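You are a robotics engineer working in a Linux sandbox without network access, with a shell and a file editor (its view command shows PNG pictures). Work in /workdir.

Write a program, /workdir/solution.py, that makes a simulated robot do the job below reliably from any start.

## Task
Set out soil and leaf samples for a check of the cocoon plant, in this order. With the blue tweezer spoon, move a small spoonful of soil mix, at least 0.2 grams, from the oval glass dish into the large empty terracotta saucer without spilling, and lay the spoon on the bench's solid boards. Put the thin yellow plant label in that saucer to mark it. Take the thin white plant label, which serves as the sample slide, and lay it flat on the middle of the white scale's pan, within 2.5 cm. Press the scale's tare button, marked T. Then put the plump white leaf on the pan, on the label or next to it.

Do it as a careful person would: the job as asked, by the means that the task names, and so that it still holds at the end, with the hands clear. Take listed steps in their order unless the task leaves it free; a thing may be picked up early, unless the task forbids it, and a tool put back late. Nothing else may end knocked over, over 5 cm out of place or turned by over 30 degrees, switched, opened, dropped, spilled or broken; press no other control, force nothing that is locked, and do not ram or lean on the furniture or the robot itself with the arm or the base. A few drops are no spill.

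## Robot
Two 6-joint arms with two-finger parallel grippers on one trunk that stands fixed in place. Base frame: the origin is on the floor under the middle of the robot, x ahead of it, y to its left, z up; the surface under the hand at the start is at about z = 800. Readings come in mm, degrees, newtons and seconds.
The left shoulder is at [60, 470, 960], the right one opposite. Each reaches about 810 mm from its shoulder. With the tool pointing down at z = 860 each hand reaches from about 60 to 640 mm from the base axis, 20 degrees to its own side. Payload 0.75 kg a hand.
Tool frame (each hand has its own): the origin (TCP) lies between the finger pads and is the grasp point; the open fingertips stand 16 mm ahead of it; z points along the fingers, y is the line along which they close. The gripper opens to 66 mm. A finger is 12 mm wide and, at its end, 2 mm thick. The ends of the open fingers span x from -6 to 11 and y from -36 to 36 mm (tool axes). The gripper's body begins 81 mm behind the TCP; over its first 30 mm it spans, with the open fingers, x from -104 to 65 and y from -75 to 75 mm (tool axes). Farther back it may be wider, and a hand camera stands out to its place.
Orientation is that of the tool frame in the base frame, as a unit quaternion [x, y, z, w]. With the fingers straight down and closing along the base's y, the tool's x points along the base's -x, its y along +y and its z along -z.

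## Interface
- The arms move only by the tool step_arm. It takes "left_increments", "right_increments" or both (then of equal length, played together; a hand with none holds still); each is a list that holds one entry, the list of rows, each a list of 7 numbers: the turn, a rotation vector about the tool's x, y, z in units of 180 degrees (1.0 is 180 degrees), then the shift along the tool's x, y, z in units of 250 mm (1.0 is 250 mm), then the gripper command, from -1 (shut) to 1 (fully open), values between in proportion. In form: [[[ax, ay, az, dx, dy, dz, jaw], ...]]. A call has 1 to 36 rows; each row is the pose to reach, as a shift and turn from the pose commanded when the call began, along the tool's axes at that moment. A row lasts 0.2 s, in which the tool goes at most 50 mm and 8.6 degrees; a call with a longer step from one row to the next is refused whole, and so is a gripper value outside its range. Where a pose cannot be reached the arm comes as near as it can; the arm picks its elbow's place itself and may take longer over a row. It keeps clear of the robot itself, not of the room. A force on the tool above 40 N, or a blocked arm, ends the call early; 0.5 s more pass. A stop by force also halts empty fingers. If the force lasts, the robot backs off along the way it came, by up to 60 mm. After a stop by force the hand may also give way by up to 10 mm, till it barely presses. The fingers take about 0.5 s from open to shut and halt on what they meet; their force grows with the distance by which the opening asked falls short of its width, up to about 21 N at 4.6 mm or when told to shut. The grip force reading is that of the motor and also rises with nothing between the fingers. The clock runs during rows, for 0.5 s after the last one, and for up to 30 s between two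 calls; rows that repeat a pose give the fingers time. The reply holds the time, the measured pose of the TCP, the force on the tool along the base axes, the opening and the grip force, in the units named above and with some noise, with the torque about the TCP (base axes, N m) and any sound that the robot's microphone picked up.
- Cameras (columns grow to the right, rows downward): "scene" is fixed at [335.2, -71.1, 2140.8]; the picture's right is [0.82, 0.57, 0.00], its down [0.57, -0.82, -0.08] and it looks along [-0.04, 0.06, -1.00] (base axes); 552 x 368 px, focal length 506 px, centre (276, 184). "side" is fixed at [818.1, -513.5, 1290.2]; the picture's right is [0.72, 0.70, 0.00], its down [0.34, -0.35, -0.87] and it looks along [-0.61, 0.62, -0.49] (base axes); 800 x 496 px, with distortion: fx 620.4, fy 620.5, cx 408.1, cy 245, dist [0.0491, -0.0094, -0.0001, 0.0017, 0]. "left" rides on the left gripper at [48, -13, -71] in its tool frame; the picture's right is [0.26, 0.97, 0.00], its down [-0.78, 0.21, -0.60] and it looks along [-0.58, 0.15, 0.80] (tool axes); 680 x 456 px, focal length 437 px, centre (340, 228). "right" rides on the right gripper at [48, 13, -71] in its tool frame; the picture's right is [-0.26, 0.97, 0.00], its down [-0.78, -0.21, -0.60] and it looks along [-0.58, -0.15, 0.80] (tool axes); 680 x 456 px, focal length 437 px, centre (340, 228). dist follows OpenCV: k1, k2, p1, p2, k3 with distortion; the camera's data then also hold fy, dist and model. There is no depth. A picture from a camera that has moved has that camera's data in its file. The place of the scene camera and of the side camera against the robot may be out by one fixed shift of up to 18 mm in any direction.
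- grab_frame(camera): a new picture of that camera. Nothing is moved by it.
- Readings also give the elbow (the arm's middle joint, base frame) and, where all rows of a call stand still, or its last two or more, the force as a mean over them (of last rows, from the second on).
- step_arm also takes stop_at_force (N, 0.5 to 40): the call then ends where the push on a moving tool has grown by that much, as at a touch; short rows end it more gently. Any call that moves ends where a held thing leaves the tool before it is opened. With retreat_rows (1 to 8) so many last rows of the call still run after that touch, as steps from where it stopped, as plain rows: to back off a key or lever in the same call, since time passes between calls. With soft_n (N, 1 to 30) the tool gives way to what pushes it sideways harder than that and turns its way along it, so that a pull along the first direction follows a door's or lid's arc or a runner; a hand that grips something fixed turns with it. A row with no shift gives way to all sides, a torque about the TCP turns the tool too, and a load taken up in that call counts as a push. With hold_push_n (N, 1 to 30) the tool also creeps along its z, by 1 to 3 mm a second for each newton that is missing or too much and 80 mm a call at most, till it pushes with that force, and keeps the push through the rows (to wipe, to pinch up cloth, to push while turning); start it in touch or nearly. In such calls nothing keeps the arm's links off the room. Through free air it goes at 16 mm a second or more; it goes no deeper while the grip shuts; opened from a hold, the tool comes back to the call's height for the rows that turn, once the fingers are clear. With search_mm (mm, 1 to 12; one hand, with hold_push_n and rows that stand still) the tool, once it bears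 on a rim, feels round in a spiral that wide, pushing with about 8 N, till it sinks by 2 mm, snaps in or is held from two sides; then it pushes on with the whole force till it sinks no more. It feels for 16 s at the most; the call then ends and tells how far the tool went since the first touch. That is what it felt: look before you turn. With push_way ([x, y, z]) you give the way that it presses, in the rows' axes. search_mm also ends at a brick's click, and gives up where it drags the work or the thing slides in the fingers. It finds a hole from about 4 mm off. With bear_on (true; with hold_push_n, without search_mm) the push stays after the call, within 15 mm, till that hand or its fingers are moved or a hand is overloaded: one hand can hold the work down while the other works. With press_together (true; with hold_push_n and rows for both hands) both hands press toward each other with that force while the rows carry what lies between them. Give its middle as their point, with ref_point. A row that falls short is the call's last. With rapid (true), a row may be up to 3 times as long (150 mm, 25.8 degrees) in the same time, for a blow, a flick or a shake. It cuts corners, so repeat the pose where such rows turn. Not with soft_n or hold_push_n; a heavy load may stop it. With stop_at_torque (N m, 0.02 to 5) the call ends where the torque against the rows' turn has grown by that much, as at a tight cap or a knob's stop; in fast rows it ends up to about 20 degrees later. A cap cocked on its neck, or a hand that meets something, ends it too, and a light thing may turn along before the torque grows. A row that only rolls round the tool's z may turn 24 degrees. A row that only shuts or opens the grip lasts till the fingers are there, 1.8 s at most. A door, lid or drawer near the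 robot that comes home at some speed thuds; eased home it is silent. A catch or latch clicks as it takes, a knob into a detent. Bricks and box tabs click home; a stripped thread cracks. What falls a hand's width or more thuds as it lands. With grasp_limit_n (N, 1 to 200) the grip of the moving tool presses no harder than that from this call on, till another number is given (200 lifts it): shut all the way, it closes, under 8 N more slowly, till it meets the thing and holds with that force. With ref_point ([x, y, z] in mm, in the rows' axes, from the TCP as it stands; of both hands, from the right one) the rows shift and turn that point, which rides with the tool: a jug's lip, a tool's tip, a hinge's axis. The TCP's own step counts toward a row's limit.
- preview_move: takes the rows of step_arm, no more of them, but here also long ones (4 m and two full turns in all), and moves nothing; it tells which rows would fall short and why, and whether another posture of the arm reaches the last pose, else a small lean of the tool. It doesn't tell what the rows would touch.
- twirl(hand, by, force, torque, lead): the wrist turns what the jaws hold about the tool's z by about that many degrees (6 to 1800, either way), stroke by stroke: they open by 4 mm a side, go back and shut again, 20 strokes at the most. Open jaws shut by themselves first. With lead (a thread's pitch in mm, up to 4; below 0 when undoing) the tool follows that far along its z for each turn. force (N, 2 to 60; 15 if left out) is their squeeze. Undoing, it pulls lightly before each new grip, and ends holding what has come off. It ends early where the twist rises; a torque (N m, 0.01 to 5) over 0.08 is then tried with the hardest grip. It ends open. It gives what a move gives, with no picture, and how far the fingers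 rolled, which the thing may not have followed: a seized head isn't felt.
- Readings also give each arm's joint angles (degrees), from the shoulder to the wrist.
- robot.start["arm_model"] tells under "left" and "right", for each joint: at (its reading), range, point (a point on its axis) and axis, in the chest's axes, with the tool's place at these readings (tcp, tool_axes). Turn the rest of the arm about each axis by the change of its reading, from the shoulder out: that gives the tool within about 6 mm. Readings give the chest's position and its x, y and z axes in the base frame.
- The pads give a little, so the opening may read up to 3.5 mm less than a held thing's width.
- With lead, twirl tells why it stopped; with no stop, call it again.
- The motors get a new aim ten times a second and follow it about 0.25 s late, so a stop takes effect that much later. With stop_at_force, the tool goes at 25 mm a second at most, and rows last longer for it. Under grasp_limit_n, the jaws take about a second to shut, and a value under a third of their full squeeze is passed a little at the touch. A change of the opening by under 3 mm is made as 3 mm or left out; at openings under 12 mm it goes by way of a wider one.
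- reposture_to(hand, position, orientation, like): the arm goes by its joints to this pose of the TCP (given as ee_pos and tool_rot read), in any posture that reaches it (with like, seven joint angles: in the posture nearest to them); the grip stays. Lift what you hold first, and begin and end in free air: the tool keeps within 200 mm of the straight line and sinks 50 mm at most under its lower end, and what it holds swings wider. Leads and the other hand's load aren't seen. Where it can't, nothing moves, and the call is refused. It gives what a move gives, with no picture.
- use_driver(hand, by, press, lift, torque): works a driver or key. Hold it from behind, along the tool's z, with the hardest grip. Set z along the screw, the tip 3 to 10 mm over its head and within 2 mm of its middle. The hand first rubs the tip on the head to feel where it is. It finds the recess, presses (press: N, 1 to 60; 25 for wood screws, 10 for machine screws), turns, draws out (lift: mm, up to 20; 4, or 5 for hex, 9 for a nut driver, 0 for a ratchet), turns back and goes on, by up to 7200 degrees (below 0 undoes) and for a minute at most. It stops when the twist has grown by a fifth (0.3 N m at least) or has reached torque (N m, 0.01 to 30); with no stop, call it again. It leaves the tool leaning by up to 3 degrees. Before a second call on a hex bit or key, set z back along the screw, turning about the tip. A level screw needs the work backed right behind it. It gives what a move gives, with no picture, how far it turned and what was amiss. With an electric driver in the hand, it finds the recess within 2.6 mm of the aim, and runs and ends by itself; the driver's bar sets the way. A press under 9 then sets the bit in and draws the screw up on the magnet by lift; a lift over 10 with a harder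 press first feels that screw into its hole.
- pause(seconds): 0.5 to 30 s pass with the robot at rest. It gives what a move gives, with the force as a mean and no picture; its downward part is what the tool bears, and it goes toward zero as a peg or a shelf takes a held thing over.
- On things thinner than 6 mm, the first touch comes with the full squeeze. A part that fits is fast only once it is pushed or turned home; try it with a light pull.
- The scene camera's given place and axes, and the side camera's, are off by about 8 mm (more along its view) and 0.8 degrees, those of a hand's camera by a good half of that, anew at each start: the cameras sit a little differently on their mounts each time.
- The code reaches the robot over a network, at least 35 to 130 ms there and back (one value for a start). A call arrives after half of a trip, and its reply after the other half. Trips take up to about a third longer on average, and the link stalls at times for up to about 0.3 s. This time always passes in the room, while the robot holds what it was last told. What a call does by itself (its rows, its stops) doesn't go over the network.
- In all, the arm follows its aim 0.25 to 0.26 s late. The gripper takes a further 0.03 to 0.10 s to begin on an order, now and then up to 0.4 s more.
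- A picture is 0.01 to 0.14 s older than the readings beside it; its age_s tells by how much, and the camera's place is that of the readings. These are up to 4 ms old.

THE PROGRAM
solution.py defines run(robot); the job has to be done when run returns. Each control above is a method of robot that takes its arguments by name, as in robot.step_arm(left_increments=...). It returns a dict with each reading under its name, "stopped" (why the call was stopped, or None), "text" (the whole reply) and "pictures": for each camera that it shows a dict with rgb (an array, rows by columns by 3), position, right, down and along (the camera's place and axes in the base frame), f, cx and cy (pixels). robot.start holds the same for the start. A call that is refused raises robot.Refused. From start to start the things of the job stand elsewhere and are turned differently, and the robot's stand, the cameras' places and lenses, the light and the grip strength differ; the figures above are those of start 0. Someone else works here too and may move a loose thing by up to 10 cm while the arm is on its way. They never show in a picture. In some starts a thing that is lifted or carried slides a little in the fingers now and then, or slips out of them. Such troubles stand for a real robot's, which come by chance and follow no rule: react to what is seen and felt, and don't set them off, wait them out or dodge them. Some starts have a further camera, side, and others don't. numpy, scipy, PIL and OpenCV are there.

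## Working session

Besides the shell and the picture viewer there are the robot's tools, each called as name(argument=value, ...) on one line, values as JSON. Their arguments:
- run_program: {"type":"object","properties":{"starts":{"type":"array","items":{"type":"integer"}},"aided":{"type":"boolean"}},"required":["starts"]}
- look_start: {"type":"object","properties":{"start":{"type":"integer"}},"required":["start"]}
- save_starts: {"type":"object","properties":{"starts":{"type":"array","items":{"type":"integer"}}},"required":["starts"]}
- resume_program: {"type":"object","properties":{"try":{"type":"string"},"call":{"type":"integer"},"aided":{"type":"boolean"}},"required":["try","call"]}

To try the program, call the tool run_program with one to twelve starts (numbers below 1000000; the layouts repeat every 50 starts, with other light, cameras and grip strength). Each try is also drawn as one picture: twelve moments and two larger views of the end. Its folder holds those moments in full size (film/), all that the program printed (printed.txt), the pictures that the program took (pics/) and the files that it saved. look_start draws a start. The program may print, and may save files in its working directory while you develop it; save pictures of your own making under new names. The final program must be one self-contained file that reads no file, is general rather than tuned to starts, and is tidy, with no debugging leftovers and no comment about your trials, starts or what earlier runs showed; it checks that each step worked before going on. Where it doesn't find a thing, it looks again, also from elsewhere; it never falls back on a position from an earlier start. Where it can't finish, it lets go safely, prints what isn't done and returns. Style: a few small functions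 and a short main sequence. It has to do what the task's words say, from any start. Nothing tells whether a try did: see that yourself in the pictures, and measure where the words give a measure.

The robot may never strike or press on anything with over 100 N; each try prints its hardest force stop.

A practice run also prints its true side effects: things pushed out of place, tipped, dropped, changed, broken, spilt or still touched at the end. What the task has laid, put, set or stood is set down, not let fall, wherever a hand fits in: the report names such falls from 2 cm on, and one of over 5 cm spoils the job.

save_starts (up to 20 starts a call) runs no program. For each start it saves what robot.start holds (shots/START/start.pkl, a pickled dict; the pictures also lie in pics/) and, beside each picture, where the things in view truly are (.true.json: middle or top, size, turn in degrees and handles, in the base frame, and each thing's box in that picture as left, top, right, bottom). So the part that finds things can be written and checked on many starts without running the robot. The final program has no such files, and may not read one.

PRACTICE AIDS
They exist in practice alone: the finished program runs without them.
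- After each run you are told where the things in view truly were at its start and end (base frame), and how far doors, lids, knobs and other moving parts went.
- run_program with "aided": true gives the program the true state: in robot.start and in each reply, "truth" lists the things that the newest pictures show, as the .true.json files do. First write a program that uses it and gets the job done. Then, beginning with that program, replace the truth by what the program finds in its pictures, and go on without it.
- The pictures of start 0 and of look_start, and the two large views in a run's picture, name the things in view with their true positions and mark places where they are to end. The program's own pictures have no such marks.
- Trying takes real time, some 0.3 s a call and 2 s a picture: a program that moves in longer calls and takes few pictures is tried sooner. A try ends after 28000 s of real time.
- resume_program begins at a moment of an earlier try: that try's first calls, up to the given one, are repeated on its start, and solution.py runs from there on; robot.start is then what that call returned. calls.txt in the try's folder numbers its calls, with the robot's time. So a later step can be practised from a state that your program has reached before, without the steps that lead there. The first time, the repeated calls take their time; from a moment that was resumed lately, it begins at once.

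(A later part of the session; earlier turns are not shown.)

```bash
cd /workdir && cat build.sh && wc -l src/*.py && cat src/a_arm.py
```

```text
#!/bin/sh
# build.sh [extra dev files]
cd /workdir; cat src/a_arm.py src/b_see.py src/c_hand.py src/d_job.py "$@" > solution.py; python3 -m py_compile solution.py && wc -l solution.py
  328 src/a_arm.py
  336 src/b_see.py
  268 src/c_hand.py
  292 src/d_job.py
 1224 total
"""Sets out soil and leaf samples with two soft arms, guided by their hand cameras.

Each arm first surveys its half of the bench and works out its own joint and camera errors from the
board seams and the outlines of things. Every thing is then looked at afresh before it is touched.
Lengths are in mm; a frame or pose is a 4 x 4 matrix in the base frame unless said otherwise.
"""
from collections import namedtuple
from contextlib import contextmanager, suppress
from itertools import product

import cv2
import numpy as np
from scipy.optimize import least_squares
from scipy.spatial.transform import Rotation

BENCH = 800.0          # height of the bench top
BOARD = 120.0          # width of each of its four solid boards
CLEAR = 935.0          # fingertip height that passes over everything on the boards
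TIP = 16.0             # fingertips ahead of the grasp point
OPEN = 66.0
FOCAL, CENTRE = 436.6, np.array([339.5, 227.5])
PIXELS = np.mgrid[:456, :680][::-1].transpose(1, 2, 0).astype(float)

JOINTS = [0, 1, 3, 4, 5, 6]
SAG = np.array([0, -0.4, 0.35, 0, 0, 0])                  # degrees that each joint rests off its command
FRICTION = np.array([0.18, 0.4, 0.5, 0.2, 0.28, 0.15])    # and trails it by when moving
SHOULDER_SAG, SHOULDER_FRICTION = 1.57, 0.63              # what the shoulder adds for each unit of load
# How large the unknown errors may be: joint offsets, camera turn and shift, flex under load, base height.
ERROR_SPREAD = np.array([1, 1, 1, 3, 2, 3] + [1, 1, 2.5, 6, 6, 8] + [0.01, 0.5, 0.5, 2, 2, 0.01] + [3])


class Trouble(Exception):
    """A step did not work out."""


# ---------------------------------------------------------------- geometry

def turn(vector):
    return cv2.Rodrigues(np.asarray(vector, float))[0]


def turn_of(matrix):
    return Rotation.from_matrix(matrix[:3, :3]).as_rotvec()


def pose(position=(0, 0, 0), axes=np.eye(3)):
    frame = np.eye(4)
    frame[:3, :3], frame[:3, 3] = axes, position
    return frame


def inverse(frame):
    return pose(-frame[:3, :3].T @ frame[:3, 3], frame[:3, :3].T)


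def apply(frame, points):
    return np.asarray(points, float) @ frame[:3, :3].T + frame[:3, 3]


def shifted(frame, by):
    return pose(frame[:3, 3] + by, frame[:3, :3])


def raised(frame, by):
    return shifted(frame, [0, 0, by])


def nudged(frame, six):
    """The frame turned about its own origin (degrees) and shifted, both along the outer axes."""
    return pose(frame[:3, 3] + six[3:], turn(np.radians(six[:3])) @ frame[:3, :3])


def heading(yaw, pitch=0.0):
    """Axes whose x points along the compass angle yaw, dipped by pitch."""
    return turn([0, 0, np.radians(yaw)]) @ turn([0, np.radians(pitch), 0])


def yaw_of(direction):
    return np.degrees(np.arctan2(direction[1], direction[0]))


def tip_pose(point, yaw=0.0, lean=0.0, tilt=0.0):
    """Tool pose with the fingertips at point, pointing down, by lean toward yaw and by tilt to its left."""
    axes = heading(yaw) @ turn([np.radians(tilt), 0, 0]) @ heading(0, -lean) @ np.diag([-1.0, 1.0, -1.0])
    return pose(np.asarray(point, float) - TIP * axes[:, 2], axes)


def blend(a, b, share):
    swing = turn((1 - share) * turn_of(a[:3, :3] @ b[:3, :3].T))
    return pose(a[:3, 3] + share * (b[:3, 3] - a[:3, 3]), swing @ b[:3, :3])


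def distance(a, b):
    return np.linalg.norm(a[:3, 3] - b[:3, 3])


def angle(a, b):
    return np.degrees(np.linalg.norm(turn_of(a[:3, :3] @ b[:3, :3].T)))


def eased(count):
    """Shares of a way, one for each row, that start and end slowly."""
    share = np.arange(1, np.ceil(count) + 1) / np.ceil(count)
    return share - 0.4 * np.sin(2 * np.pi * share) / (2 * np.pi)


# ---------------------------------------------------------------- moving one arm

class Chain:
    """Forward and inverse kinematics of one arm, from the robot's own model."""

    def __init__(self, start, side):
        model = start["arm_model"][side]
        chest = pose(start["chest position"], np.array(start["chest axes"]).T)
        self.home = np.radians(model["at"])[JOINTS]
        self.limits = np.radians(model["range"])[JOINTS] + np.radians([4, -4])
        self.limits[2, 0] = np.radians(20)
        self.points = apply(chest, model["point"])[JOINTS]
        axes = np.array(model["axis"])[JOINTS] @ chest[:3, :3].T
        self.axes = axes / np.linalg.norm(axes, axis=1)[:, None]
        self.tool = pose(start[side + "_ee_pos"],
                         Rotation.from_matrix(chest[:3, :3] @ np.array(model["tool_axes"]).T).as_matrix())
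        self.shoulder, elbow, wrist = self.points[[1, 2, 4]]
        self.wrist = apply(inverse(self.tool), wrist)
        self.span = np.linalg.norm(elbow - self.shoulder) + np.linalg.norm(wrist - elbow)

    def forward(self, q):
        """The tool's pose and its Jacobian."""
        frame, axes, points = np.eye(4), [], []
        for axis, point, change in zip(self.axes, self.points, q - self.home):
            axes.append(frame[:3, :3] @ axis)
            points.append(apply(frame, point))
            swing = turn(axis * change)
            frame = frame @ pose(point - swing @ point, swing)
        frame = frame @ self.tool
        return frame, np.vstack([np.cross(axes, frame[:3, 3] - points).T, np.transpose(axes)])

    def load(self, q):
        """Lever of the hand's weight about each joint, in units of 400 mm."""
        frame, jacobian = self.forward(q)
        return (jacobian[2] + np.cross(jacobian[3:].T, -120 * frame[:3, 2])[:, 2]) / 400

    def solve(self, goal, q):
        """Joint angles for goal, found from q, and what is left of the error."""
        weight = np.array([1, 1, 1, 200, 200, 200.0])
        for _ in range(40):
            frame, jacobian = self.forward(q)
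            error = weight * np.r_[goal[:3, 3] - frame[:3, 3], turn_of(goal[:3, :3] @ frame[:3, :3].T)]
            if np.linalg.norm(error) < 0.02:
                break
            jacobian = jacobian * weight[:, None]
            step = np.linalg.solve(jacobian.T @ jacobian + 16 * np.eye(6), jacobian.T @ error)
            q = np.clip(q + step / max(1, np.abs(step).max() / 0.3), *self.limits.T)
        return q, np.linalg.norm(error)


class Arm:
    """Moves the true tool of one soft arm, making up for its joint errors, sag and friction."""

    def __init__(self, robot, side):
        self.robot, self.side, self.reply = robot, side, robot.start
        self.sign = 1 if side == "left" else -1
        self.chain = Chain(robot.start, side)
        s = self.sign
        axes = [[0.256 * s, 0.967, 0], [-0.775, 0.205 * s, -0.597], [-0.577, 0.153 * s, 0.802]]
        self.drawn_mount = pose([48, -12.75 * s, -70.8], Rotation.from_matrix(np.transpose(axes)).as_matrix())
        self.mount = shifted(self.drawn_mount, [-3.5, 0, 0])     # the camera as seen from the true tool
        self.errors = np.zeros(len(ERROR_SPREAD))
        self.learned = np.zeros((2, 6))                          # further lag, going down and going up
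        self.opening = OPEN
        self.rest()
        self.command, self.anchored = self.reading(), False

    def read(self, name):
        return self.reply[f"{self.side}_{name}"]

    def reading(self):
        return pose(self.read("ee_pos"), Rotation.from_quat(self.read("tool_rot")).as_matrix())

    def joints(self):
        return self.chain.solve(self.reading(), np.radians(self.read("joint angles"))[JOINTS])[0]

    def rest(self):
        self.aim, self.direction = self.joints(), np.zeros(6)

    def anchor(self):
        """Makes the commanded pose known exactly by commanding an absolute one."""
        goal = raised(self.reading(), 5)
        self.reply = self.robot.reposture_to(
            hand=self.side, position=goal[:3, 3].tolist(), like=self.read("joint angles"),
            orientation=Rotation.from_matrix(goal[:3, :3]).as_quat().tolist())
        self.command, self.anchored = goal, True
        self.rest()

    def bend(self, q, errors):
        """How far the links truly stand from the motor angles q."""
        return np.radians(errors[:6] + errors[12:18] * self.chain.load(q))

    def camera(self, q, errors):
        links = raised(self.chain.forward(q + self.bend(q, errors))[0], errors[18])
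        return links @ nudged(np.eye(4), errors[6:12]) @ self.drawn_mount

    def tool(self, q=None):
        """Where the tool truly is, at the present or the given motor angles."""
        return self.camera(self.joints() if q is None else q, self.errors) @ inverse(self.mount)

    def motors(self, goal, near):
        """Motor angles close to near that bring the true tool to goal, or None."""
        links = goal @ self.mount @ inverse(nudged(np.eye(4), self.errors[6:12]) @ self.drawn_mount)
        links = raised(links, -self.errors[18])
        if np.linalg.norm(apply(links, self.chain.wrist) - self.chain.shoulder) > self.chain.span:
            return None
        q, error = self.chain.solve(links, near)
        return q - self.bend(q, self.errors) if error < 1 else None

    def posture(self, goal):
        """The motor angles for goal that twist the wrist least, or None."""
        found = [self.motors(goal, self.chain.home * [1, 1, 1, 1, 1, 0] + [0, 0, 0, 0, 0, roll]) for roll in (0, 2, -2)]
        return min((q for q in found if q is not None), key=lambda q: 2 * abs(q[3]) + abs(q[5]), default=None)

    def lag(self, q):
        """How far the joints stay from their command while moving as they now do."""
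        load = np.eye(6)[1] * -self.chain.load(q)
        lag = SAG + SHOULDER_SAG * load - self.direction * (FRICTION + SHOULDER_FRICTION * np.abs(load))
        upward = (self.direction + 1) / 2
        return np.radians(lag) + upward * self.learned[1] + (1 - upward) * self.learned[0]

    def send(self, aims, **options):
        """Plays rows through the motor angles, leading each joint by its lag."""
        goals = [self.command]
        for q in aims:
            moving = np.abs(q - self.aim) > 5e-4
            self.direction = np.where(moving, np.sign(q - self.aim), self.direction)
            self.aim = np.where(moving, q, self.aim)
            last, goal = goals[-1], self.chain.forward(q - self.lag(q))[0]
            count = 1 + int(max(distance(last, goal) / 45, angle(last, goal) / 8))
            goals += [blend(last, goal, (k + 1) / count) for k in range(count)]
        heard = ""
        for batch in (goals[first:first + 36] for first in range(1, len(goals), 36)):
            steps = [inverse(self.command) @ goal for goal in batch]
            rows = np.array([[*(turn_of(s) / np.pi), *(s[:3, 3] / 250), 2 * self.opening / OPEN - 1] for s in steps])
            self.reply = self.robot.step_arm(**{self.side + "_increments": [rows.tolist()]}, **options)
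            self.command, heard = batch[-1], heard + self.reply["text"]
            if self.reply["stopped"]:
                self.rest()
                self.command, self.anchored = self.reading(), False
                raise Trouble(f"the {self.side} arm was stopped: {self.reply['stopped']}")
        return heard

    def path(self, q, goals, speed=32.0, spin=6.0):
        """Motor angles, row by row from q, for straight lines through the goals, or None."""
        here, aims = self.tool(q), []
        for goal in goals:
            for share in eased(1.4 * max(distance(here, goal) / speed, angle(here, goal) / spin, 0.5)):
                q = self.motors(blend(here, goal, share), q)
                if q is None:
                    return None
                aims.append(q)
            here = goal
        return aims

    def move(self, *goals, speed=32.0, spin=6.0, within=None, wait=1):
        """Takes the tool through the goals at so many mm and degrees a row; returns the replies' text."""
        aims = self.path(self.aim, goals, speed, spin)
        if aims is None:
            raise Trouble(f"the {self.side} hand cannot reach {np.round(goals[-1][:3, 3])}")
        heard = self.send(aims + aims[-1:] * wait)
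        if within:
            self.settle(aims[-1], within)
        return heard

    def settle(self, q, within):
        """Learns what each joint still lacks and closes in on the motor angles q."""
        for _ in range(4):
            now = self.joints()
            if distance(self.tool(now), self.tool(q)) < within and angle(self.tool(now), self.tool(q)) < 1.5:
                return
            lack = np.where(np.abs(now - q) < 0.04, now - q, 0)
            self.learned[(self.direction > 0).astype(int), np.arange(6)] += 0.7 * np.clip(lack, -0.01, 0.01)
            self.aim = np.where(np.abs(lack) > 3e-3, now, q)
            self.send([q, q])

    def close_in(self, goal):
        """Goes straight to a goal where the fingers may touch something, settling just short of it."""
        here = self.tool(self.aim)
        self.move(blend(goal, here, min(1, 6 / distance(here, goal))), speed=8, within=1)
        self.move(goal, speed=3)

    def in_reach(self, frame):
        """Whether the wrist gets there with the elbow well bent; a stretched arm takes its friction for a push."""
        return np.linalg.norm(apply(frame, self.chain.wrist) - self.chain.shoulder) < self.chain.span - 30

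    def above(self, frame, height=CLEAR):
        """The pose over frame with the fingertips at least that high, drawn in if it would stretch the arm."""
        frame = raised(frame, max(0, height - apply(frame, [0, 0, TIP])[2]))
        outward = apply(frame, self.chain.wrist) - self.chain.shoulder
        level = np.hypot(*outward[:2])
        excess = level - np.sqrt(max(0, (self.chain.span - 50) ** 2 - outward[2] ** 2))
        return shifted(frame, outward * [1, 1, 0] * -max(0, excess) / level)

    def rise(self):
        here = self.tool(self.aim)
        if distance(here, self.above(here)) > 2:
            self.move(self.above(here), speed=22)
        if not self.anchored:
            self.anchor()

    def travel(self, goal, opening, within=None):
        """Rises, swings over by the joints and comes down to goal."""
        self.rise()
        self.opening, q = opening, self.posture(self.above(goal))
        if q is None:
            raise Trouble(f"the {self.side} hand cannot get over {np.round(goal[:3, 3])}")
        rows = np.degrees(np.abs(q - self.aim) / [3, 3, 4, 6, 6, 7]).max()
        aims = [self.aim + share * (q - self.aim) for share in eased(1.4 * rows + 1)]
        descent = self.path(q, [goal])
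        if descent is None:
            raise Trouble(f"the {self.side} hand cannot reach {np.round(goal[:3, 3])}")
        self.send(aims + descent + descent[-1:])
        if within:
            self.settle(descent[-1], within)

    def grip(self, opening, rows=4, sink=0.0, **options):
        """Works the fingers while the hand sinks by that much, or else rests in the middle of its friction."""
        self.rest()
        self.opening = opening
        aims = sink > 1 and self.path(self.aim, [raised(self.tool(), -sink)], speed=sink / 3) or [self.aim]
        self.send(aims + aims[-1:] * (rows - 1), **options)
```

```bash
cd /workdir && cat src/b_see.py
```

```text
# ---------------------------------------------------------------- shapes, as lists of convex parts

def ring(rx, ry, z, x=0.0, y=0.0, count=32):
    around = np.linspace(0, 2 * np.pi, count, endpoint=False)
    return np.c_[x + rx * np.cos(around), y + ry * np.sin(around), np.full(count, z)]


def lathe(*profile):
    """Points of a round body with the profile (radius, z)."""
    return np.concatenate([ring(radius, radius, z) for radius, z in profile])


def bar(*sections):
    """Corners of a body with the cross-sections (x, y from, y to, z from, z to)."""
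    return np.array([[x, y, z] for x, *span in sections for y in span[:2] for z in span[2:]], float)


def fingers(gap):
    """The two wedges and their knuckles, in the tool frame."""
    wedge = np.r_[bar((-5, 0.1, 1.7, 16, 16), (5, 0.1, 1.7, 16, 16)),
                  bar((-29.3, 6.8, 33.5, -54, -54), (18.8, 6.8, 33.5, -54, -54))]
    knuckle = bar((15, 5, 27, -62, -36), (24, 6, 30, -60, -47), (26, 6, 30, -57, -51))
    return [(part + [0, gap / 2, 0]) * [1, s, 1] for part in (wedge, knuckle) for s in (1, -1)]


PRONG = bar((-73.8, 9.6, 10.4, -3, -1.6), (-35.4, 5.4, 7.2, -2.3, 4.9), (-4, 1.5, 4.1, -0.1, 6.3))
BOWL = bar((26.3, -4.1, 4.1, 0, 6.3), (36, -8.5, 8.5, 3.3, 6.3), (64, -8.5, 8.5, 3.3, 6.3), (71, -4.9, 4.9, 3.6, 6.3),
           (36, -3.1, 3.1, -3.6, -3.6), (64, -3.1, 3.1, -3.6, -3.6))
SPOON = [BOWL, bar((-4, -4.1, 4.1, -0.1, 6.3), (26.3, -4.1, 4.1, -0.1, 6.3)), PRONG, PRONG * [1, -1, 1]]
LABEL = [bar((-50, 0, 0, -0.5, 0.5), (-37, -8, 8, -0.5, 0.5), (50, -8, 8, -0.5, 0.5))]
SCALE = [np.concatenate([ring(20, 20, z, x, y, 16) for x, y, z in product((-89.6, 89.6), (-64.6, 64.6), (15, 17.8))])]
LEAF = [np.concatenate([ring(r, r, x, count=8)[:, ::-1]
                        for x, r in ((-23, 0.8), (-14, 4.6), (0, 5.8), (14, 4.6), (23, 0.8))])]

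# height and pitch: how the thing lies; turns: headings to try against its patch's length, none if it is round;
# least: overlap needed; eases: the slack to try in its colour, for an upright thing takes on the tint of the wood.
Kind = namedtuple("Kind", "colour parts height pitch turns least eases", defaults=[(0,)])
KINDS = {
    "saucer": Kind("clay", [lathe((67.7, 19.5), (68, 17.7), (58.4, 0))], 0, 0, [], 0.88),
    "small saucer": Kind("clay", [lathe((57, 17.8), (57.9, 15.1), (48.3, 0))], 0, 0, [], 0.88),
    "pot": Kind("clay", [lathe((41, 60.5), (41, 48)), lathe((37.5, 48), (31.3, 1))], 0, 0, [], 0.65),
    "soil": Kind("grainy", [ring(138, 96, 0)], 37, 0, [0], 0.8),
    "spoon": Kind("blue", SPOON, 5, 0, [0, 180], 0.62),
    "yellow label": Kind("yellow", LABEL, 61, 0, [0, 180], 0.8),
    "scale": Kind("white", SCALE, 0, 0, [0, 90], 0.9),
    "white label": Kind("white", LABEL, 48.5, -76, [0], 0.85, (0.01, 0.045, 0.08)),
    "leaf": Kind("white", LEAF, 5, 0, [0], 0.68),
    "leaf on the scale": Kind("shadowed", LEAF, 23, 0, [0], 0.6, (0, 0.04, 0.08)),
    "button": Kind("dark", [lathe((8.5, 18), (8.5, 20.5))], 0, 0, [], 0.75),
}
ALIKE = {"leaf": "scale", "saucer": "pot"}     # the neighbour of a thing's own colour


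def disc(radius):
    return cv2.getStructuringElement(cv2.MORPH_ELLIPSE, (2 * radius + 1, 2 * radius + 1))


def project(camera, points):
    local = apply(inverse(camera), points)
    return local[..., :2] / np.maximum(local[..., 2:], 3) * FOCAL + CENTRE


def rays(camera, pixels):
    return (np.asarray(pixels, float) - CENTRE) / FOCAL @ camera[:3, :2].T + camera[:3, 2]


def hit(camera, pixels, height=0.0):
    """Where the pixels' rays meet the level plane at that height over the bench."""
    ray = rays(camera, pixels)
    return camera[:3, 3] + ray * (BENCH + height - camera[2, 3]) / np.minimum(ray[..., 2:], -1e-3)


def hulls(camera, parts):
    """The parts' outlines in the picture of a camera at that pose in their frame."""
    corners = [project(camera, part) for part in parts]
    return [c[cv2.convexHull(c.astype(np.float32), returnPoints=False)[:, 0]] for c in corners]


def filled(outlines, grow=0):
    mask = np.zeros(PIXELS.shape[:2], np.uint8)
    for outline in outlines:
        cv2.fillPoly(mask, [np.round(8 * outline).astype(np.int32)], 1, shift=3)
    return cv2.dilate(mask, disc(grow)) > 0


def outside(outlines, points):
    """How far each point lies outside the nearest of the convex outlines."""
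    distances = []
    for outline in outlines:
        side = np.roll(outline, -1, 0) - outline
        normal = side[:, ::-1] * [1, -1] / (np.hypot(*side.T)[:, None] + 1e-9)
        distances.append((points @ normal.T - (outline * normal).sum(1)).max(1))
    return np.min(distances, 0)


def soften(misfit, slack):
    """Leaves misfits under slack as they are and takes the weight off larger ones."""
    return np.sign(misfit) * slack * np.sqrt(np.log1p((misfit / slack) ** 2))


def minimise(misfit, x, slacks):
    for slack in slacks:
        x = least_squares(misfit, x + 1e-3, args=(slack,), method="lm", max_nfev=15 * len(x), xtol=1e-3, ftol=1e-3).x
    return x


def fit(camera, parts, edge, frame, spread, slacks=(12, 4, 1.2)):
    """Nudges frame, about as far as spread allows each way, till the parts' outline meets the edge points."""
    basis = np.diag(np.array(spread, float))[np.array(spread) > 0]

    def misfit(x, slack):
        return np.r_[soften(outside(hulls(inverse(nudged(frame, x @ basis)) @ camera, parts), edge), slack), x]

    return nudged(frame, minimise(misfit, np.zeros(len(basis)), slacks) @ basis)


# ---------------------------------------------------------------- reading one picture

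Blob = namedtuple("Blob", "mask edge")
Sighting = namedtuple("Sighting", "name frame match edge view")


def blobs(score, free):
    """The patches where score is positive, each with points on the free part of its edge."""
    inner = cv2.erode(free.astype(np.uint8), disc(2), borderValue=0, borderType=cv2.BORDER_CONSTANT) > 0
    fine = cv2.resize(np.where(free, score, -1).astype(np.float32), None, fx=3, fy=3) > 0
    fine = cv2.morphologyEx(fine.astype(np.uint8), cv2.MORPH_OPEN, disc(1))
    found = []
    for contour in cv2.findContours(fine, cv2.RETR_EXTERNAL, cv2.CHAIN_APPROX_NONE)[0]:
        points = (contour[:, 0] - 1) / 3
        edge = points[inner[tuple(np.round(points).astype(int).T[::-1])]]
        if cv2.contourArea(contour) > 9 * 60 and len(edge) > 40:
            found.append(Blob(filled([points]) & free, edge[::max(2, len(edge) // 80)]))
    return found


class View:
    """A picture of a hand's camera, with the motor angles at which it was taken."""

    def __init__(self, hand, rgb, q, gap):
        self.hand, self.rgb, self.q, self.gap, self.held = hand, rgb, q, gap, hand.held

    def camera(self):
        return self.hand.camera(self.q, self.hand.errors)

    def outlines(self, name, frame):
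        return hulls(inverse(frame) @ self.camera(), KINDS[name].parts)

    def free(self, name=None):
        """The pixels that show neither the fingers nor what the named thing could run together with."""
        free, known = ~filled(hulls(self.hand.mount, fingers(self.gap)), 4), self.hand.known
        if self.held:
            free &= ~filled(hulls(self.held.tool @ self.hand.mount, KINDS[self.held.name].parts), 10)
        if ALIKE.get(name) in known:
            free &= ~filled(self.outlines(ALIKE[name], known[ALIKE[name]]), 4)
        if name == "white label" and "pot" in known:
            free &= filled(self.outlines("pot", known["pot"])) | self.hand.on_boards(hit(self.camera(), PIXELS))
        return free

    def colour(self, name):
        """A map that is positive where the picture has that colour, judged against the wood's."""
        smooth = cv2.GaussianBlur(self.rgb.astype(np.float32), (0, 0), 0.8)
        r, g, b = np.log((smooth + 6) / (self.hand.wood + 6)).transpose(2, 0, 1).astype(np.float32)
        if name == "clay":
            return r - g - 0.25
        if name == "blue":
            return b - r - 0.55
        if name == "yellow":
            return np.minimum(g - b - 0.3, 0.12 - (r - g))
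        if name == "white":
            cool = np.where(smooth[..., 0] > 248, 1.7 * (b - g), b - r)
            return np.minimum.reduce([np.maximum(cool - 0.115, (smooth[..., 2] - 248) / 100), g + 0.8, 0.45 - cool])
        if name == "dark":
            return cv2.morphologyEx(g, cv2.MORPH_BLACKHAT, np.ones((101, 101))) - 0.55
        if name == "shadowed":
            size = int(3000 / (self.camera()[2, 3] - BENCH - 23))
            top = filled(self.outlines("scale", self.hand.known["scale"])) & self.free()
            top = cv2.erode(top.astype(np.uint8), disc(size // 2)) > 0
            plain = cv2.morphologyEx(np.where(top, g, np.median(g[top])), cv2.MORPH_CLOSE, disc(size // 6))
            return cv2.morphologyEx(plain, cv2.MORPH_TOPHAT, disc(size)) - 0.15
        if name == "grainy":
            size = int(np.clip(2400 / (self.camera()[2, 3] - BENCH), 7, 16))
            pits = cv2.morphologyEx(g, cv2.MORPH_BLACKHAT, disc(size)) > 0.3
            grain = cv2.morphologyEx(pits.astype(np.uint8), cv2.MORPH_CLOSE, disc(size + 4)) & (g < 0.1) | ~self.free()
            return cv2.morphologyEx(cv2.medianBlur(grain, 21), cv2.MORPH_OPEN, disc(20)) - 0.5
        return np.minimum.reduce([0.07 - np.abs(r - g), 0.1 - np.abs(b - r), g + 0.7])

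    def shades(self, kind):
        colour = self.colour(kind.colour)
        return [colour + ease for ease in kind.eases]

    def find(self, name):
        """Where the picture shows things of that kind on the boards, the best match first."""
        kind, camera, free, found = KINDS[name], self.camera(), self.free(name), []
        for colour, patch in ((colour, patch) for colour in self.shades(kind) for patch in blobs(colour, free)):
            spots = hit(camera, PIXELS[patch.mask], kind.height + np.concatenate(kind.parts)[:, 2].mean())[:, :2]
            centre = np.median(spots, 0)
            if not self.hand.on_boards(centre, 25):
                continue
            along = centre - camera[:2, 3] if kind.pitch else np.linalg.eigh(np.cov(spots.T))[1][:, 1]
            for swing in kind.turns or [0]:
                frame = pose([*centre, BENCH + kind.height], heading(yaw_of(along) + swing, kind.pitch))
                if 0.25 < patch.mask.sum() / (1 + (filled(self.outlines(name, frame)) & free).sum()) < 2:
                    frame = fit(camera, kind.parts, patch.edge, frame, [0, 0, 90 * bool(kind.turns), 100, 100, 0])
                    found.append(self.judge(name, frame, [patch], colour, free, 0.4))
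        return sorted((seen for seen in found if seen.match > kind.least), key=lambda seen: -seen.match)

    def judge(self, name, frame, patches, colour, free, share):
        """Scores by overlap how well a thing at frame explains the patches, less if under that share is in view."""
        outlines = self.outlines(name, frame)
        shown, edge = filled(outlines) & free, np.concatenate([patch.edge for patch in patches])
        whole = sum(cv2.contourArea(outline.astype(np.float32)) for outline in outlines[:2])
        own = np.logical_or.reduce([patch.mask for patch in patches])
        overlap = (shown & (own | (colour > 0))).sum() / (shown | own).sum()
        match = overlap * min(1, shown.sum() / (share * whole + 1))
        return Sighting(name, frame, match, edge[np.abs(outside(outlines, edge)) < 6], self)

    def track(self, name, frame):
        """Fits a thing that should be at about frame; None if it is not."""
        kind, outlines, found = KINDS[name], self.outlines(name, frame), []
        free, shown = self.free(name) & filled(outlines, 45), filled(outlines)
        for colour in self.shades(kind):
            own = [patch for patch in blobs(colour, free) if shown[patch.mask].mean() > 0.1]
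            edge = np.array([point for patch in own for point in patch.edge[outside(outlines, patch.edge) > -45]])
            if len(edge):
                fitted = fit(self.camera(), kind.parts, edge, frame, [0, 0, 3, 3, 3, 0])
                found.append(self.judge(name, fitted, own, colour, free, 0))
        return max((seen for seen in found if seen.match > 0.55), key=lambda seen: seen.match, default=None)

    def plan_view(self, image, frame, xs, ys):
        """The image as it lies in the frame's x-y plane, with one column for each x and one row for each y."""
        x, y = np.meshgrid(xs, ys)
        pixels = project(self.camera(), apply(frame, np.dstack([x, y, 0 * x]))).astype(np.float32)
        return cv2.remap(image.astype(np.float32), pixels, None, cv2.INTER_LINEAR)

    def grey(self):
        return np.log(self.rgb.mean(2, dtype=np.float32) + 10)

    def seams(self):
        """Two pixels on each of the dark joints between the boards."""
        camera, bench = self.camera(), pose([0, 0, BENCH])
        xs, ys = np.arange(200, 700, 0.5), np.arange(-600, 600, 1.0)
        x, y = np.meshgrid(xs, ys)
        wood = cv2.medianBlur(((self.colour("wood") > 0) & self.free()).astype(np.uint8), 13)
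        wood = self.plan_view(cv2.erode(wood, disc(5)), bench, xs, ys) > 0.99
        wood &= np.hypot(x - camera[0, 3], y - camera[1, 3]) < 520
        grey = cv2.GaussianBlur(self.plan_view(self.grey(), bench, xs, ys), (0, 0), 1.2, sigmaY=3)
        before, after = np.roll(grey, 1, 1), np.roll(grey, -1, 1)
        depth = np.minimum(np.roll(grey, 6, 1), np.roll(grey, -6, 1)) - grey
        ridge = wood & (depth > 0.022) & (grey <= before) & (grey < after)
        pieces = cv2.connectedComponents(ridge.astype(np.uint8))[1]
        ridge &= np.bincount(pieces.ravel())[pieces] > 22
        x = x[ridge] + 0.25 * (before - after)[ridge] / (before - 2 * grey + after)[ridge]
        return [project(camera, np.c_[ends, [BENCH, BENCH]]) for ends in straight_lines(x, y[ridge])]


def straight_lines(x, y):
    """Two points on each line, nearly along y, that many of the given points lie on."""
    while len(x) > 40:
        tries = (np.abs(x - x[i] - slope * (y - y[i])) < 1
                 for i in range(0, len(x), 15) for slope in np.arange(-0.2, 0.2, 0.005))
        on = near = max(tries, key=np.sum)
        if near.sum() <= 40:
            return
        for _ in range(2):
            line = np.polyfit(y[on], x[on], 1)
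            off = np.abs(x - np.polyval(line, y))
            on = off < max(0.6, np.sort(off)[20])
        ends = y[on].mean() + np.array([-1, 1]) * y[on].std()
        yield np.c_[np.polyval(line, ends), ends]
        x, y = x[(off > 8) & ~near], y[(off > 8) & ~near]


# ---------------------------------------------------------------- calibration

def wood_colour(views):
    """The warmer of the pale colours on the bench."""
    colours = np.concatenate([cv2.blur(view.rgb, (3, 3))[:230:4, ::4].reshape(-1, 3) for view in views]) + 1.0
    warmth = np.log(colours[:, 0] / colours[:, 2])
    pale = (colours.min(1) > 0.55 * np.percentile(colours.min(1), 80)) & (np.abs(warmth - 0.15) < 0.3)
    low, high = np.percentile(warmth[pale], [60, 85])
    return np.median(colours[pale & (warmth > low) & (warmth < high)], 0)


def true_mount(mount, views):
    """How the camera sits against the fingertips, which stay dark in all pictures."""
    still = np.sort([view.rgb.mean(2) for view in views], 0)[-len(views) // 4]
    dark = blobs(np.percentile(still, [15, 60]).mean() - still, np.ones(still.shape, bool))
    edge = np.concatenate([patch.edge for patch in dark if patch.mask.sum() > 5000])
    return inverse(fit(mount, fingers(OPEN)[:2], edge, np.eye(4), [0.5, 0.5, 0.5, 8, 8, 8], (30, 10, 3, 1))) @ mount


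def grouped(sightings):
    """The sightings gathered by thing and place, the best attested first."""
    groups = []
    for seen in sorted(sightings, key=lambda seen: -seen.match):
        same = [group for group in groups if group[0].name == seen.name and distance(group[0].frame, seen.frame) < 25]
        if same:
            same[0].append(seen)
        else:
            groups.append([seen])
    return sorted(groups, key=lambda group: -sum(seen.match ** 4 for seen in group))


def seam_places(seams):
    """The x of each seam, and the x from which they lie whole boards away."""
    places = np.array([hit(view.camera(), line)[:, 0].mean() for view, line in seams])
    return places, np.angle(np.exp(2j * np.pi * places / BOARD).sum()) * BOARD / (2 * np.pi)


def adjust(hand, seams, groups, slacks):
    """Finds the arm's errors with which all pictures agree; with no groups, only on the seams' direction."""
    views = {view for view, _ in seams} | {seen.view for group in groups for seen in group}
    places, origin = seam_places(seams)
    places = origin + BOARD * np.round((places - origin) / BOARD)
    count = len(ERROR_SPREAD)

    def misfit(x, slack):
        cameras = {view: hand.camera(view.q, x[:count] * ERROR_SPREAD) for view in views}
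        pieces = [x[:count], x[count:] / 100]
        for (view, line), place in zip(seams, places + x[count]):
            camera = cameras[view]
            place = place if groups else hit(camera, line)[:, 0].mean()
            normal = np.cross([0, 1, 0], [place, 0, BENCH] - camera[:3, 3])
            pieces.append(1.5 * soften(rays(camera, line) @ normal * FOCAL / np.hypot(*normal @ camera[:3, :2]), slack))
        for group, (yaw, dx, dy) in zip(groups, x[count + 1:].reshape(-1, 3)):
            local = inverse(nudged(group[0].frame, [0, 0, yaw, dx, dy, 0]))
            for seen in group:
                outlines = hulls(local @ cameras[seen.view], KINDS[seen.name].parts)
                pieces.append(0.3 * soften(outside(outlines, seen.edge[::2]), slack))
        return np.concatenate(pieces)

    start = np.r_[hand.errors / ERROR_SPREAD, np.zeros(1 + 3 * len(groups))]
    hand.errors = minimise(misfit, start, slacks)[:count] * ERROR_SPREAD
```

```bash
cd /workdir && cat src/c_hand.py
```

```text
# ---------------------------------------------------------------- one arm with its camera

# Views of an arm's half of the bench: x, distance from the middle, camera range, inward yaw and lean.
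SURVEY = [(400, 260, 380, 0, -10), (320, 270, 340, 40, -10), (400, 30, 380, 50, 5), (560, 200, 360, 20, 20),
          (450, 250, 300, 80, 20), (330, 280, 300, 110, 10), (450, 330, 330, 45, -8), (570, 330, 330, -25, 10),
          (600, 220, 290, 0, 28), (430, 250, 280, -35, -10)]
# What a hand has to keep clear of: half length, half width, rounding and height.
BLOCKS = {"saucer": (0, 0, 68, 20), "small saucer": (0, 0, 58, 18), "pot": (0, 0, 42, 62),
          "soil": (48, 0, 115, 53), "scale": (90, 65, 20, 19)}
SUPPORTS = {"yellow label": "pot", "button": "scale", "leaf on the scale": "scale"}
# How things are held: the squeeze, and the least and the greatest gap that the fingers then read.
GRIPS = {"spoon": (200, 4, 11), "yellow label": (5, 13, 18), "white label": (5, 13, 18),
         "leaf": (3, 6, 24), "leaf on the scale": (3, 6, 24)}

Held = namedtuple("Held", "name tool origin")     # the tool in the thing's frame; the frame it was taken from
Way = namedtuple("Way", "cost poses opening")     # one way to do something: tool poses to go through


def hand_points(gap):
    """Points along the fingers and under their rack and the housings on both sides of it, in the tool frame."""
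    edges = [np.linspace(wedge[:8:2], wedge[8::2], 9).reshape(-1, 3) for wedge in fingers(gap)[:2]]
    rack = list(product((-28, 28), np.linspace(-75, 75, 7), [-72]))
    profile = (-112, -115), (-100, -90), (-65, -100), (48, -64), (65, -80)
    housings = [(x, y, z) for x, z in profile for y in (-28, 0, 28)]
    return np.concatenate(edges + [rack, housings])


def hover(tool):
    """The pose from which the fingers come down to tool."""
    return raised(tool @ pose([0, 0, -25]), 15)


class Hand(Arm):
    """An arm with what its camera has shown of the bench and what its fingers hold."""

    def __init__(self, robot, side, landmarks, others):
        super().__init__(robot, side)
        self.landmarks, self.names = landmarks, landmarks + others
        self.wood = self.front = self.held = None
        self.known, self.guesses = {}, []
        self.holes = []            # spots dug in the soil
        self.rearward = None       # the way from the scale's button to its pan
        self.clicked = False       # whether the tare button has clicked
        self.fumbled = False       # whether the last thing held was lost rather than set down

    def on_boards(self, points, margin=0):
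        return np.abs(points[..., 0] - self.front - 2 * BOARD) < 2 * BOARD + margin

    def outward(self, frame):
        return yaw_of(frame[:3, 3] - self.chain.shoulder)

    def go(self, goal, opening=OPEN, within=None):
        """Goes to goal over everything on the boards."""
        if not self.held:
            return self.travel(goal, opening, within)
        self.move(*self.route(goal), goal, speed=22, within=within)
        self.check_grip()

    def bulk(self, opening):
        """Points of the hand and of what it holds, in the tool frame."""
        load = [apply(inverse(self.held.tool), part) for part in KINDS[self.held.name].parts] if self.held else []
        return np.concatenate([hand_points(opening), *load])

    def route(self, goal):
        """The ends of a straight line that carries a held thing to over goal, no higher than is needed."""
        here, bulk = self.tool(self.aim), self.bulk(self.read("finger_gap"))
        for arrival, departure in product(np.linspace(BENCH + 30, CLEAR, 8), repeat=2):
            ends = self.above(here, departure), self.above(goal, arrival)
            swept = np.concatenate([apply(blend(*ends, share), bulk) for share in np.linspace(0, 1, 16)])
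            if self.room(swept).min() > 18 and swept[:, 2].min() > BENCH + 28:
                break
        return ends

    def park(self):
        self.go(tip_pose([300, 380 * self.sign, 1060]))

    def look(self):
        rgb = self.robot.grab_frame(camera=self.side)["pictures"][self.side]["rgb"]
        return View(self, rgb, self.joints(), self.read("finger_gap"))

    def view_pose(self, point, reach, axes):
        """The pose with those axes from which the camera shows point at that range, beside what is held."""
        pixel = [340, 140]
        if self.held:
            pixel = [490, 65] if self.held.name == "spoon" else [340 + 220 * self.sign, 110]
        ray = rays(pose(axes=axes) @ self.mount, pixel)
        return pose(point - axes @ self.mount[:3, 3] - reach * ray / np.linalg.norm(ray), axes)

    def look_at(self, frame, reach):
        """A picture of the place; a held spoon stays level."""
        if self.held and self.held.name == "spoon":
            choices = [nudged(self.tool(self.aim), [0, 0, swing, 0, 0, 0]) for swing in (0, -20, 20, -40, 40)]
        else:
            choices = [tip_pose([0, 0, 0], self.outward(frame), lean) for lean in (0, -15, 15, -30, 30, 45)]
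        goals = [self.view_pose(frame[:3, 3], reach, choice[:3, :3]) for choice in choices]
        goals = [goal for goal in goals if goal[0, 3] > 150 and self.room(apply(goal, self.bulk(OPEN))).min() > 10]
        costs = [k + self.strain([goal]) for k, goal in enumerate(goals)]
        if min(costs, default=np.inf) < np.inf:
            self.go(goals[np.argmin(costs)])
        return self.look()

    def survey(self):
        """Looks over this half of the bench; the first time, that also calibrates the arm."""
        views = []
        for x, y, reach, yaw, lean in SURVEY:
            axes = tip_pose([0, 0, 0], -self.sign * yaw, lean)[:3, :3]
            self.go(self.view_pose(np.array([x, self.sign * y, BENCH]), reach, axes))
            views.append(self.look())
        if self.front is None:
            self.calibrate(views)
        self.guesses = [group[0] for group in grouped(self.sight(views, self.names))]
        self.known.update({seen.name: seen.frame for seen in reversed(self.guesses)})

    def sight(self, views, names):
        """What the views show of those kinds; a patch counts for the kind that explains it best."""
        found = []
        for view in views:
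            rivals = sorted((seen for name in names for seen in view.find(name)), key=lambda seen: -seen.match)
            found += [seen for k, seen in enumerate(rivals)
                      if not any(np.ptp([seen.edge.mean(0), rival.edge.mean(0)], 0).max() < 25
                                 and KINDS[seen.name].colour == KINDS[rival.name].colour for rival in rivals[:k])]
        return [seen for seen in found if seen.name != "pot" or self.sign * seen.frame[1, 3] > 0]

    def calibrate(self, views):
        self.wood = wood_colour(views)
        self.mount = true_mount(self.mount, views)
        seams = [(view, line) for view in views for line in view.seams()]
        if len(seams) < 6:
            raise Trouble("too few board seams are in view")
        adjust(self, seams, [], (8, 2))
        for slacks in ((8, 2), (1, 0.5), None):
            places, origin = seam_places(seams)
            self.front = 185 + (origin - 185) % BOARD
            seams = [seam for seam, x in zip(seams, places) if x < self.front + 3.6 * BOARD]
            if slacks:
                groups = grouped([seen for seen in self.sight(views, self.landmarks) if seen.match > 0.85])
                adjust(self, seams, [group for group in groups if len(group) > 1], slacks)

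    def find_near(self, name, frame, reach):
        """The thing as a picture that is centred on it shows it, or None if it is nowhere near frame."""
        for factor in (1, 1.7, 1, 1):
            found = [seen for seen in self.look_at(frame, reach * factor).find(name)
                     if distance(seen.frame, frame) < 150]
            if found and factor == 1 and distance(found[0].frame, frame) < 25:
                return found[0]
            if not found and factor > 1:
                break
            frame = found[0].frame if found else frame
        return None

    def locate(self, name):
        """Looks at the thing afresh, and searches for it if it is not where it was last seen."""
        reach = 190 + 1.1 * np.ptp(np.concatenate(KINDS[name].parts)[:, 1])
        for search in range(3):
            if search and not self.held:
                self.survey()
            places = [self.known[name]] if name in self.known else []
            places += [seen.frame for seen in self.guesses if seen.name == name][1:3]
            for place in places:
                seen = self.find_near(name, place, reach)
                if seen:
                    self.known[name] = seen.frame
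                    return seen
        raise Trouble(f"the {name} was not found")

    def room(self, points, but=None):
        """How far the points stay from the known things, but one, and from what may stand beyond them."""
        x, y, z = (points - [self.front, 0, BENCH]).T
        names = BLOCKS.keys() & self.known.keys()
        outermost = max([self.sign * self.known[name][1, 3] for name in names
                         if self.known[name][0, 3] > self.front + 2.7 * BOARD], default=0)
        spare = [np.maximum(4 * BOARD + 10 - x, z - 170),                                     # the rack behind
                 np.maximum.reduce([2.4 * BOARD - x, outermost + 130 - self.sign * y, z - 120])]   # the row of pots
        for name in names - {but}:
            *half, rounding, height = BLOCKS[name]
            local = apply(inverse(self.known[name]), points)[:, :2]
            beside = np.linalg.norm(np.maximum(np.abs(local) - half, 0), axis=1) - rounding
            spare.append(np.maximum(beside, z - height))
        return np.min(spare, 0)

    def strain(self, poses):
        """What it costs that the elbow or the wrist comes near straight on the way through the poses."""
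        if not all(map(self.in_reach, poses)):
            return np.inf
        lead = self.route(poses[0]) if self.held else [self.above(poses[0])]
        q = self.aim if self.held else self.posture(lead[0])
        aims = None if q is None else self.path(q, [*lead, *poses], 60, 15)
        elbow, wrist = (0, 0) if aims is None else np.degrees(np.abs(aims).min(0))[[2, 4]]
        return max(0, 55 - elbow) / 3 + max(0, 25 - wrist) / 4 if wrist > 14 else np.inf

    def choose(self, ways, into=None):
        """The way that costs least, counting strain and a lack of room, except in the thing that it leads into."""
        def with_room(way):
            bulk = self.bulk(way.opening)
            lack = max(0, 12 - self.room(np.concatenate([apply(frame, bulk) for frame in way.poses]), into).min())
            return way._replace(cost=way.cost + 0.2 * lack + 0.05 * lack ** 2)

        best = Way(np.inf, None, None)
        for way in sorted(map(with_room, ways), key=lambda way: way.cost):
            if way.cost >= best.cost:
                break
            best = min(best, way._replace(cost=way.cost + self.strain(way.poses)), key=lambda way: way.cost)
        if best.poses is None:
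            raise Trouble(f"the {self.side} arm has no way to get there")
        return best

    def approach(self, name, ways):
        """Goes to the start of the best of ways(the thing's pose) and checks the thing from there; gives the rest."""
        confirmed = False
        for _ in range(4):
            frame = self.known[name]
            way = self.choose(ways(frame), SUPPORTS.get(name, name))
            self.go(way.poses[0], way.opening, within=2)
            seen = self.look().track(name, frame)
            if seen and distance(seen.frame, frame) < 12:
                self.known[name] = seen.frame
            elif not confirmed:
                confirmed = distance(self.locate(name).frame, frame) < 6
                continue
            return [self.known[name] @ inverse(frame) @ later for later in way.poses[1:]]
        raise Trouble(f"the {name} is not where it was seen")

    def check_grip(self):
        name = self.held.name
        if not GRIPS[name][1] < self.read("finger_gap") < GRIPS[name][2]:
            raise Trouble(f"the {name} is not between the fingers")

    def take(self, name, grasps):
        """Picks the thing up in the best of the ways that grasps(its pose) offers."""
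        self.locate(name)
        grasp, = self.approach(name, grasps)
        sink = abs(grasp[2, 1]) * (self.opening - 12) / 2     # the lower finger of a tilted hand rises as it shuts
        self.close_in(raised(grasp, sink))
        self.grip(0, 8, sink, grasp_limit_n=GRIPS[name][0])
        self.held = Held(name, inverse(self.known[name]) @ self.tool(), self.known[name])
        self.check_grip()
        self.move(hover(grasp), speed=10)
        self.check_grip()

    def setting(self, cost, frame):
        """The way that sets the held thing down at frame."""
        tool = frame @ self.held.tool
        return Way(cost, [raised(tool, 32), tool], GRIPS[self.held.name][2] + 10)

    def set_down(self, tool):
        """Lowers the hand to that pose, lets go and rises."""
        self.close_in(tool)
        self.check_grip()
        self.grip(self.read("finger_gap") + 12)
        self.known[self.held.name], self.held, self.fumbled = tool @ inverse(self.held.tool), None, False
        self.move(hover(tool), speed=10)

    def recover(self):
        """Puts back what the fingers still hold, and leaves them open and clear of everything."""
        if self.held:
            self.grip(0)
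            name, grasp, origin = self.held
            self.fumbled, tool = self.read("finger_gap") < 3, raised(origin @ grasp, 1)
            if self.fumbled:
                self.known[name] = pose([*(self.tool() @ inverse(grasp))[:2, 3], origin[2, 3]], origin[:3, :3])
            elif distance(self.tool(), tool) > 10:
                self.rise()
                self.move(self.above(tool), hover(tool), tool, speed=15, within=1)
        self.held = None
        self.grip(np.clip(self.read("finger_gap"), 26, OPEN))
        self.rise()
```

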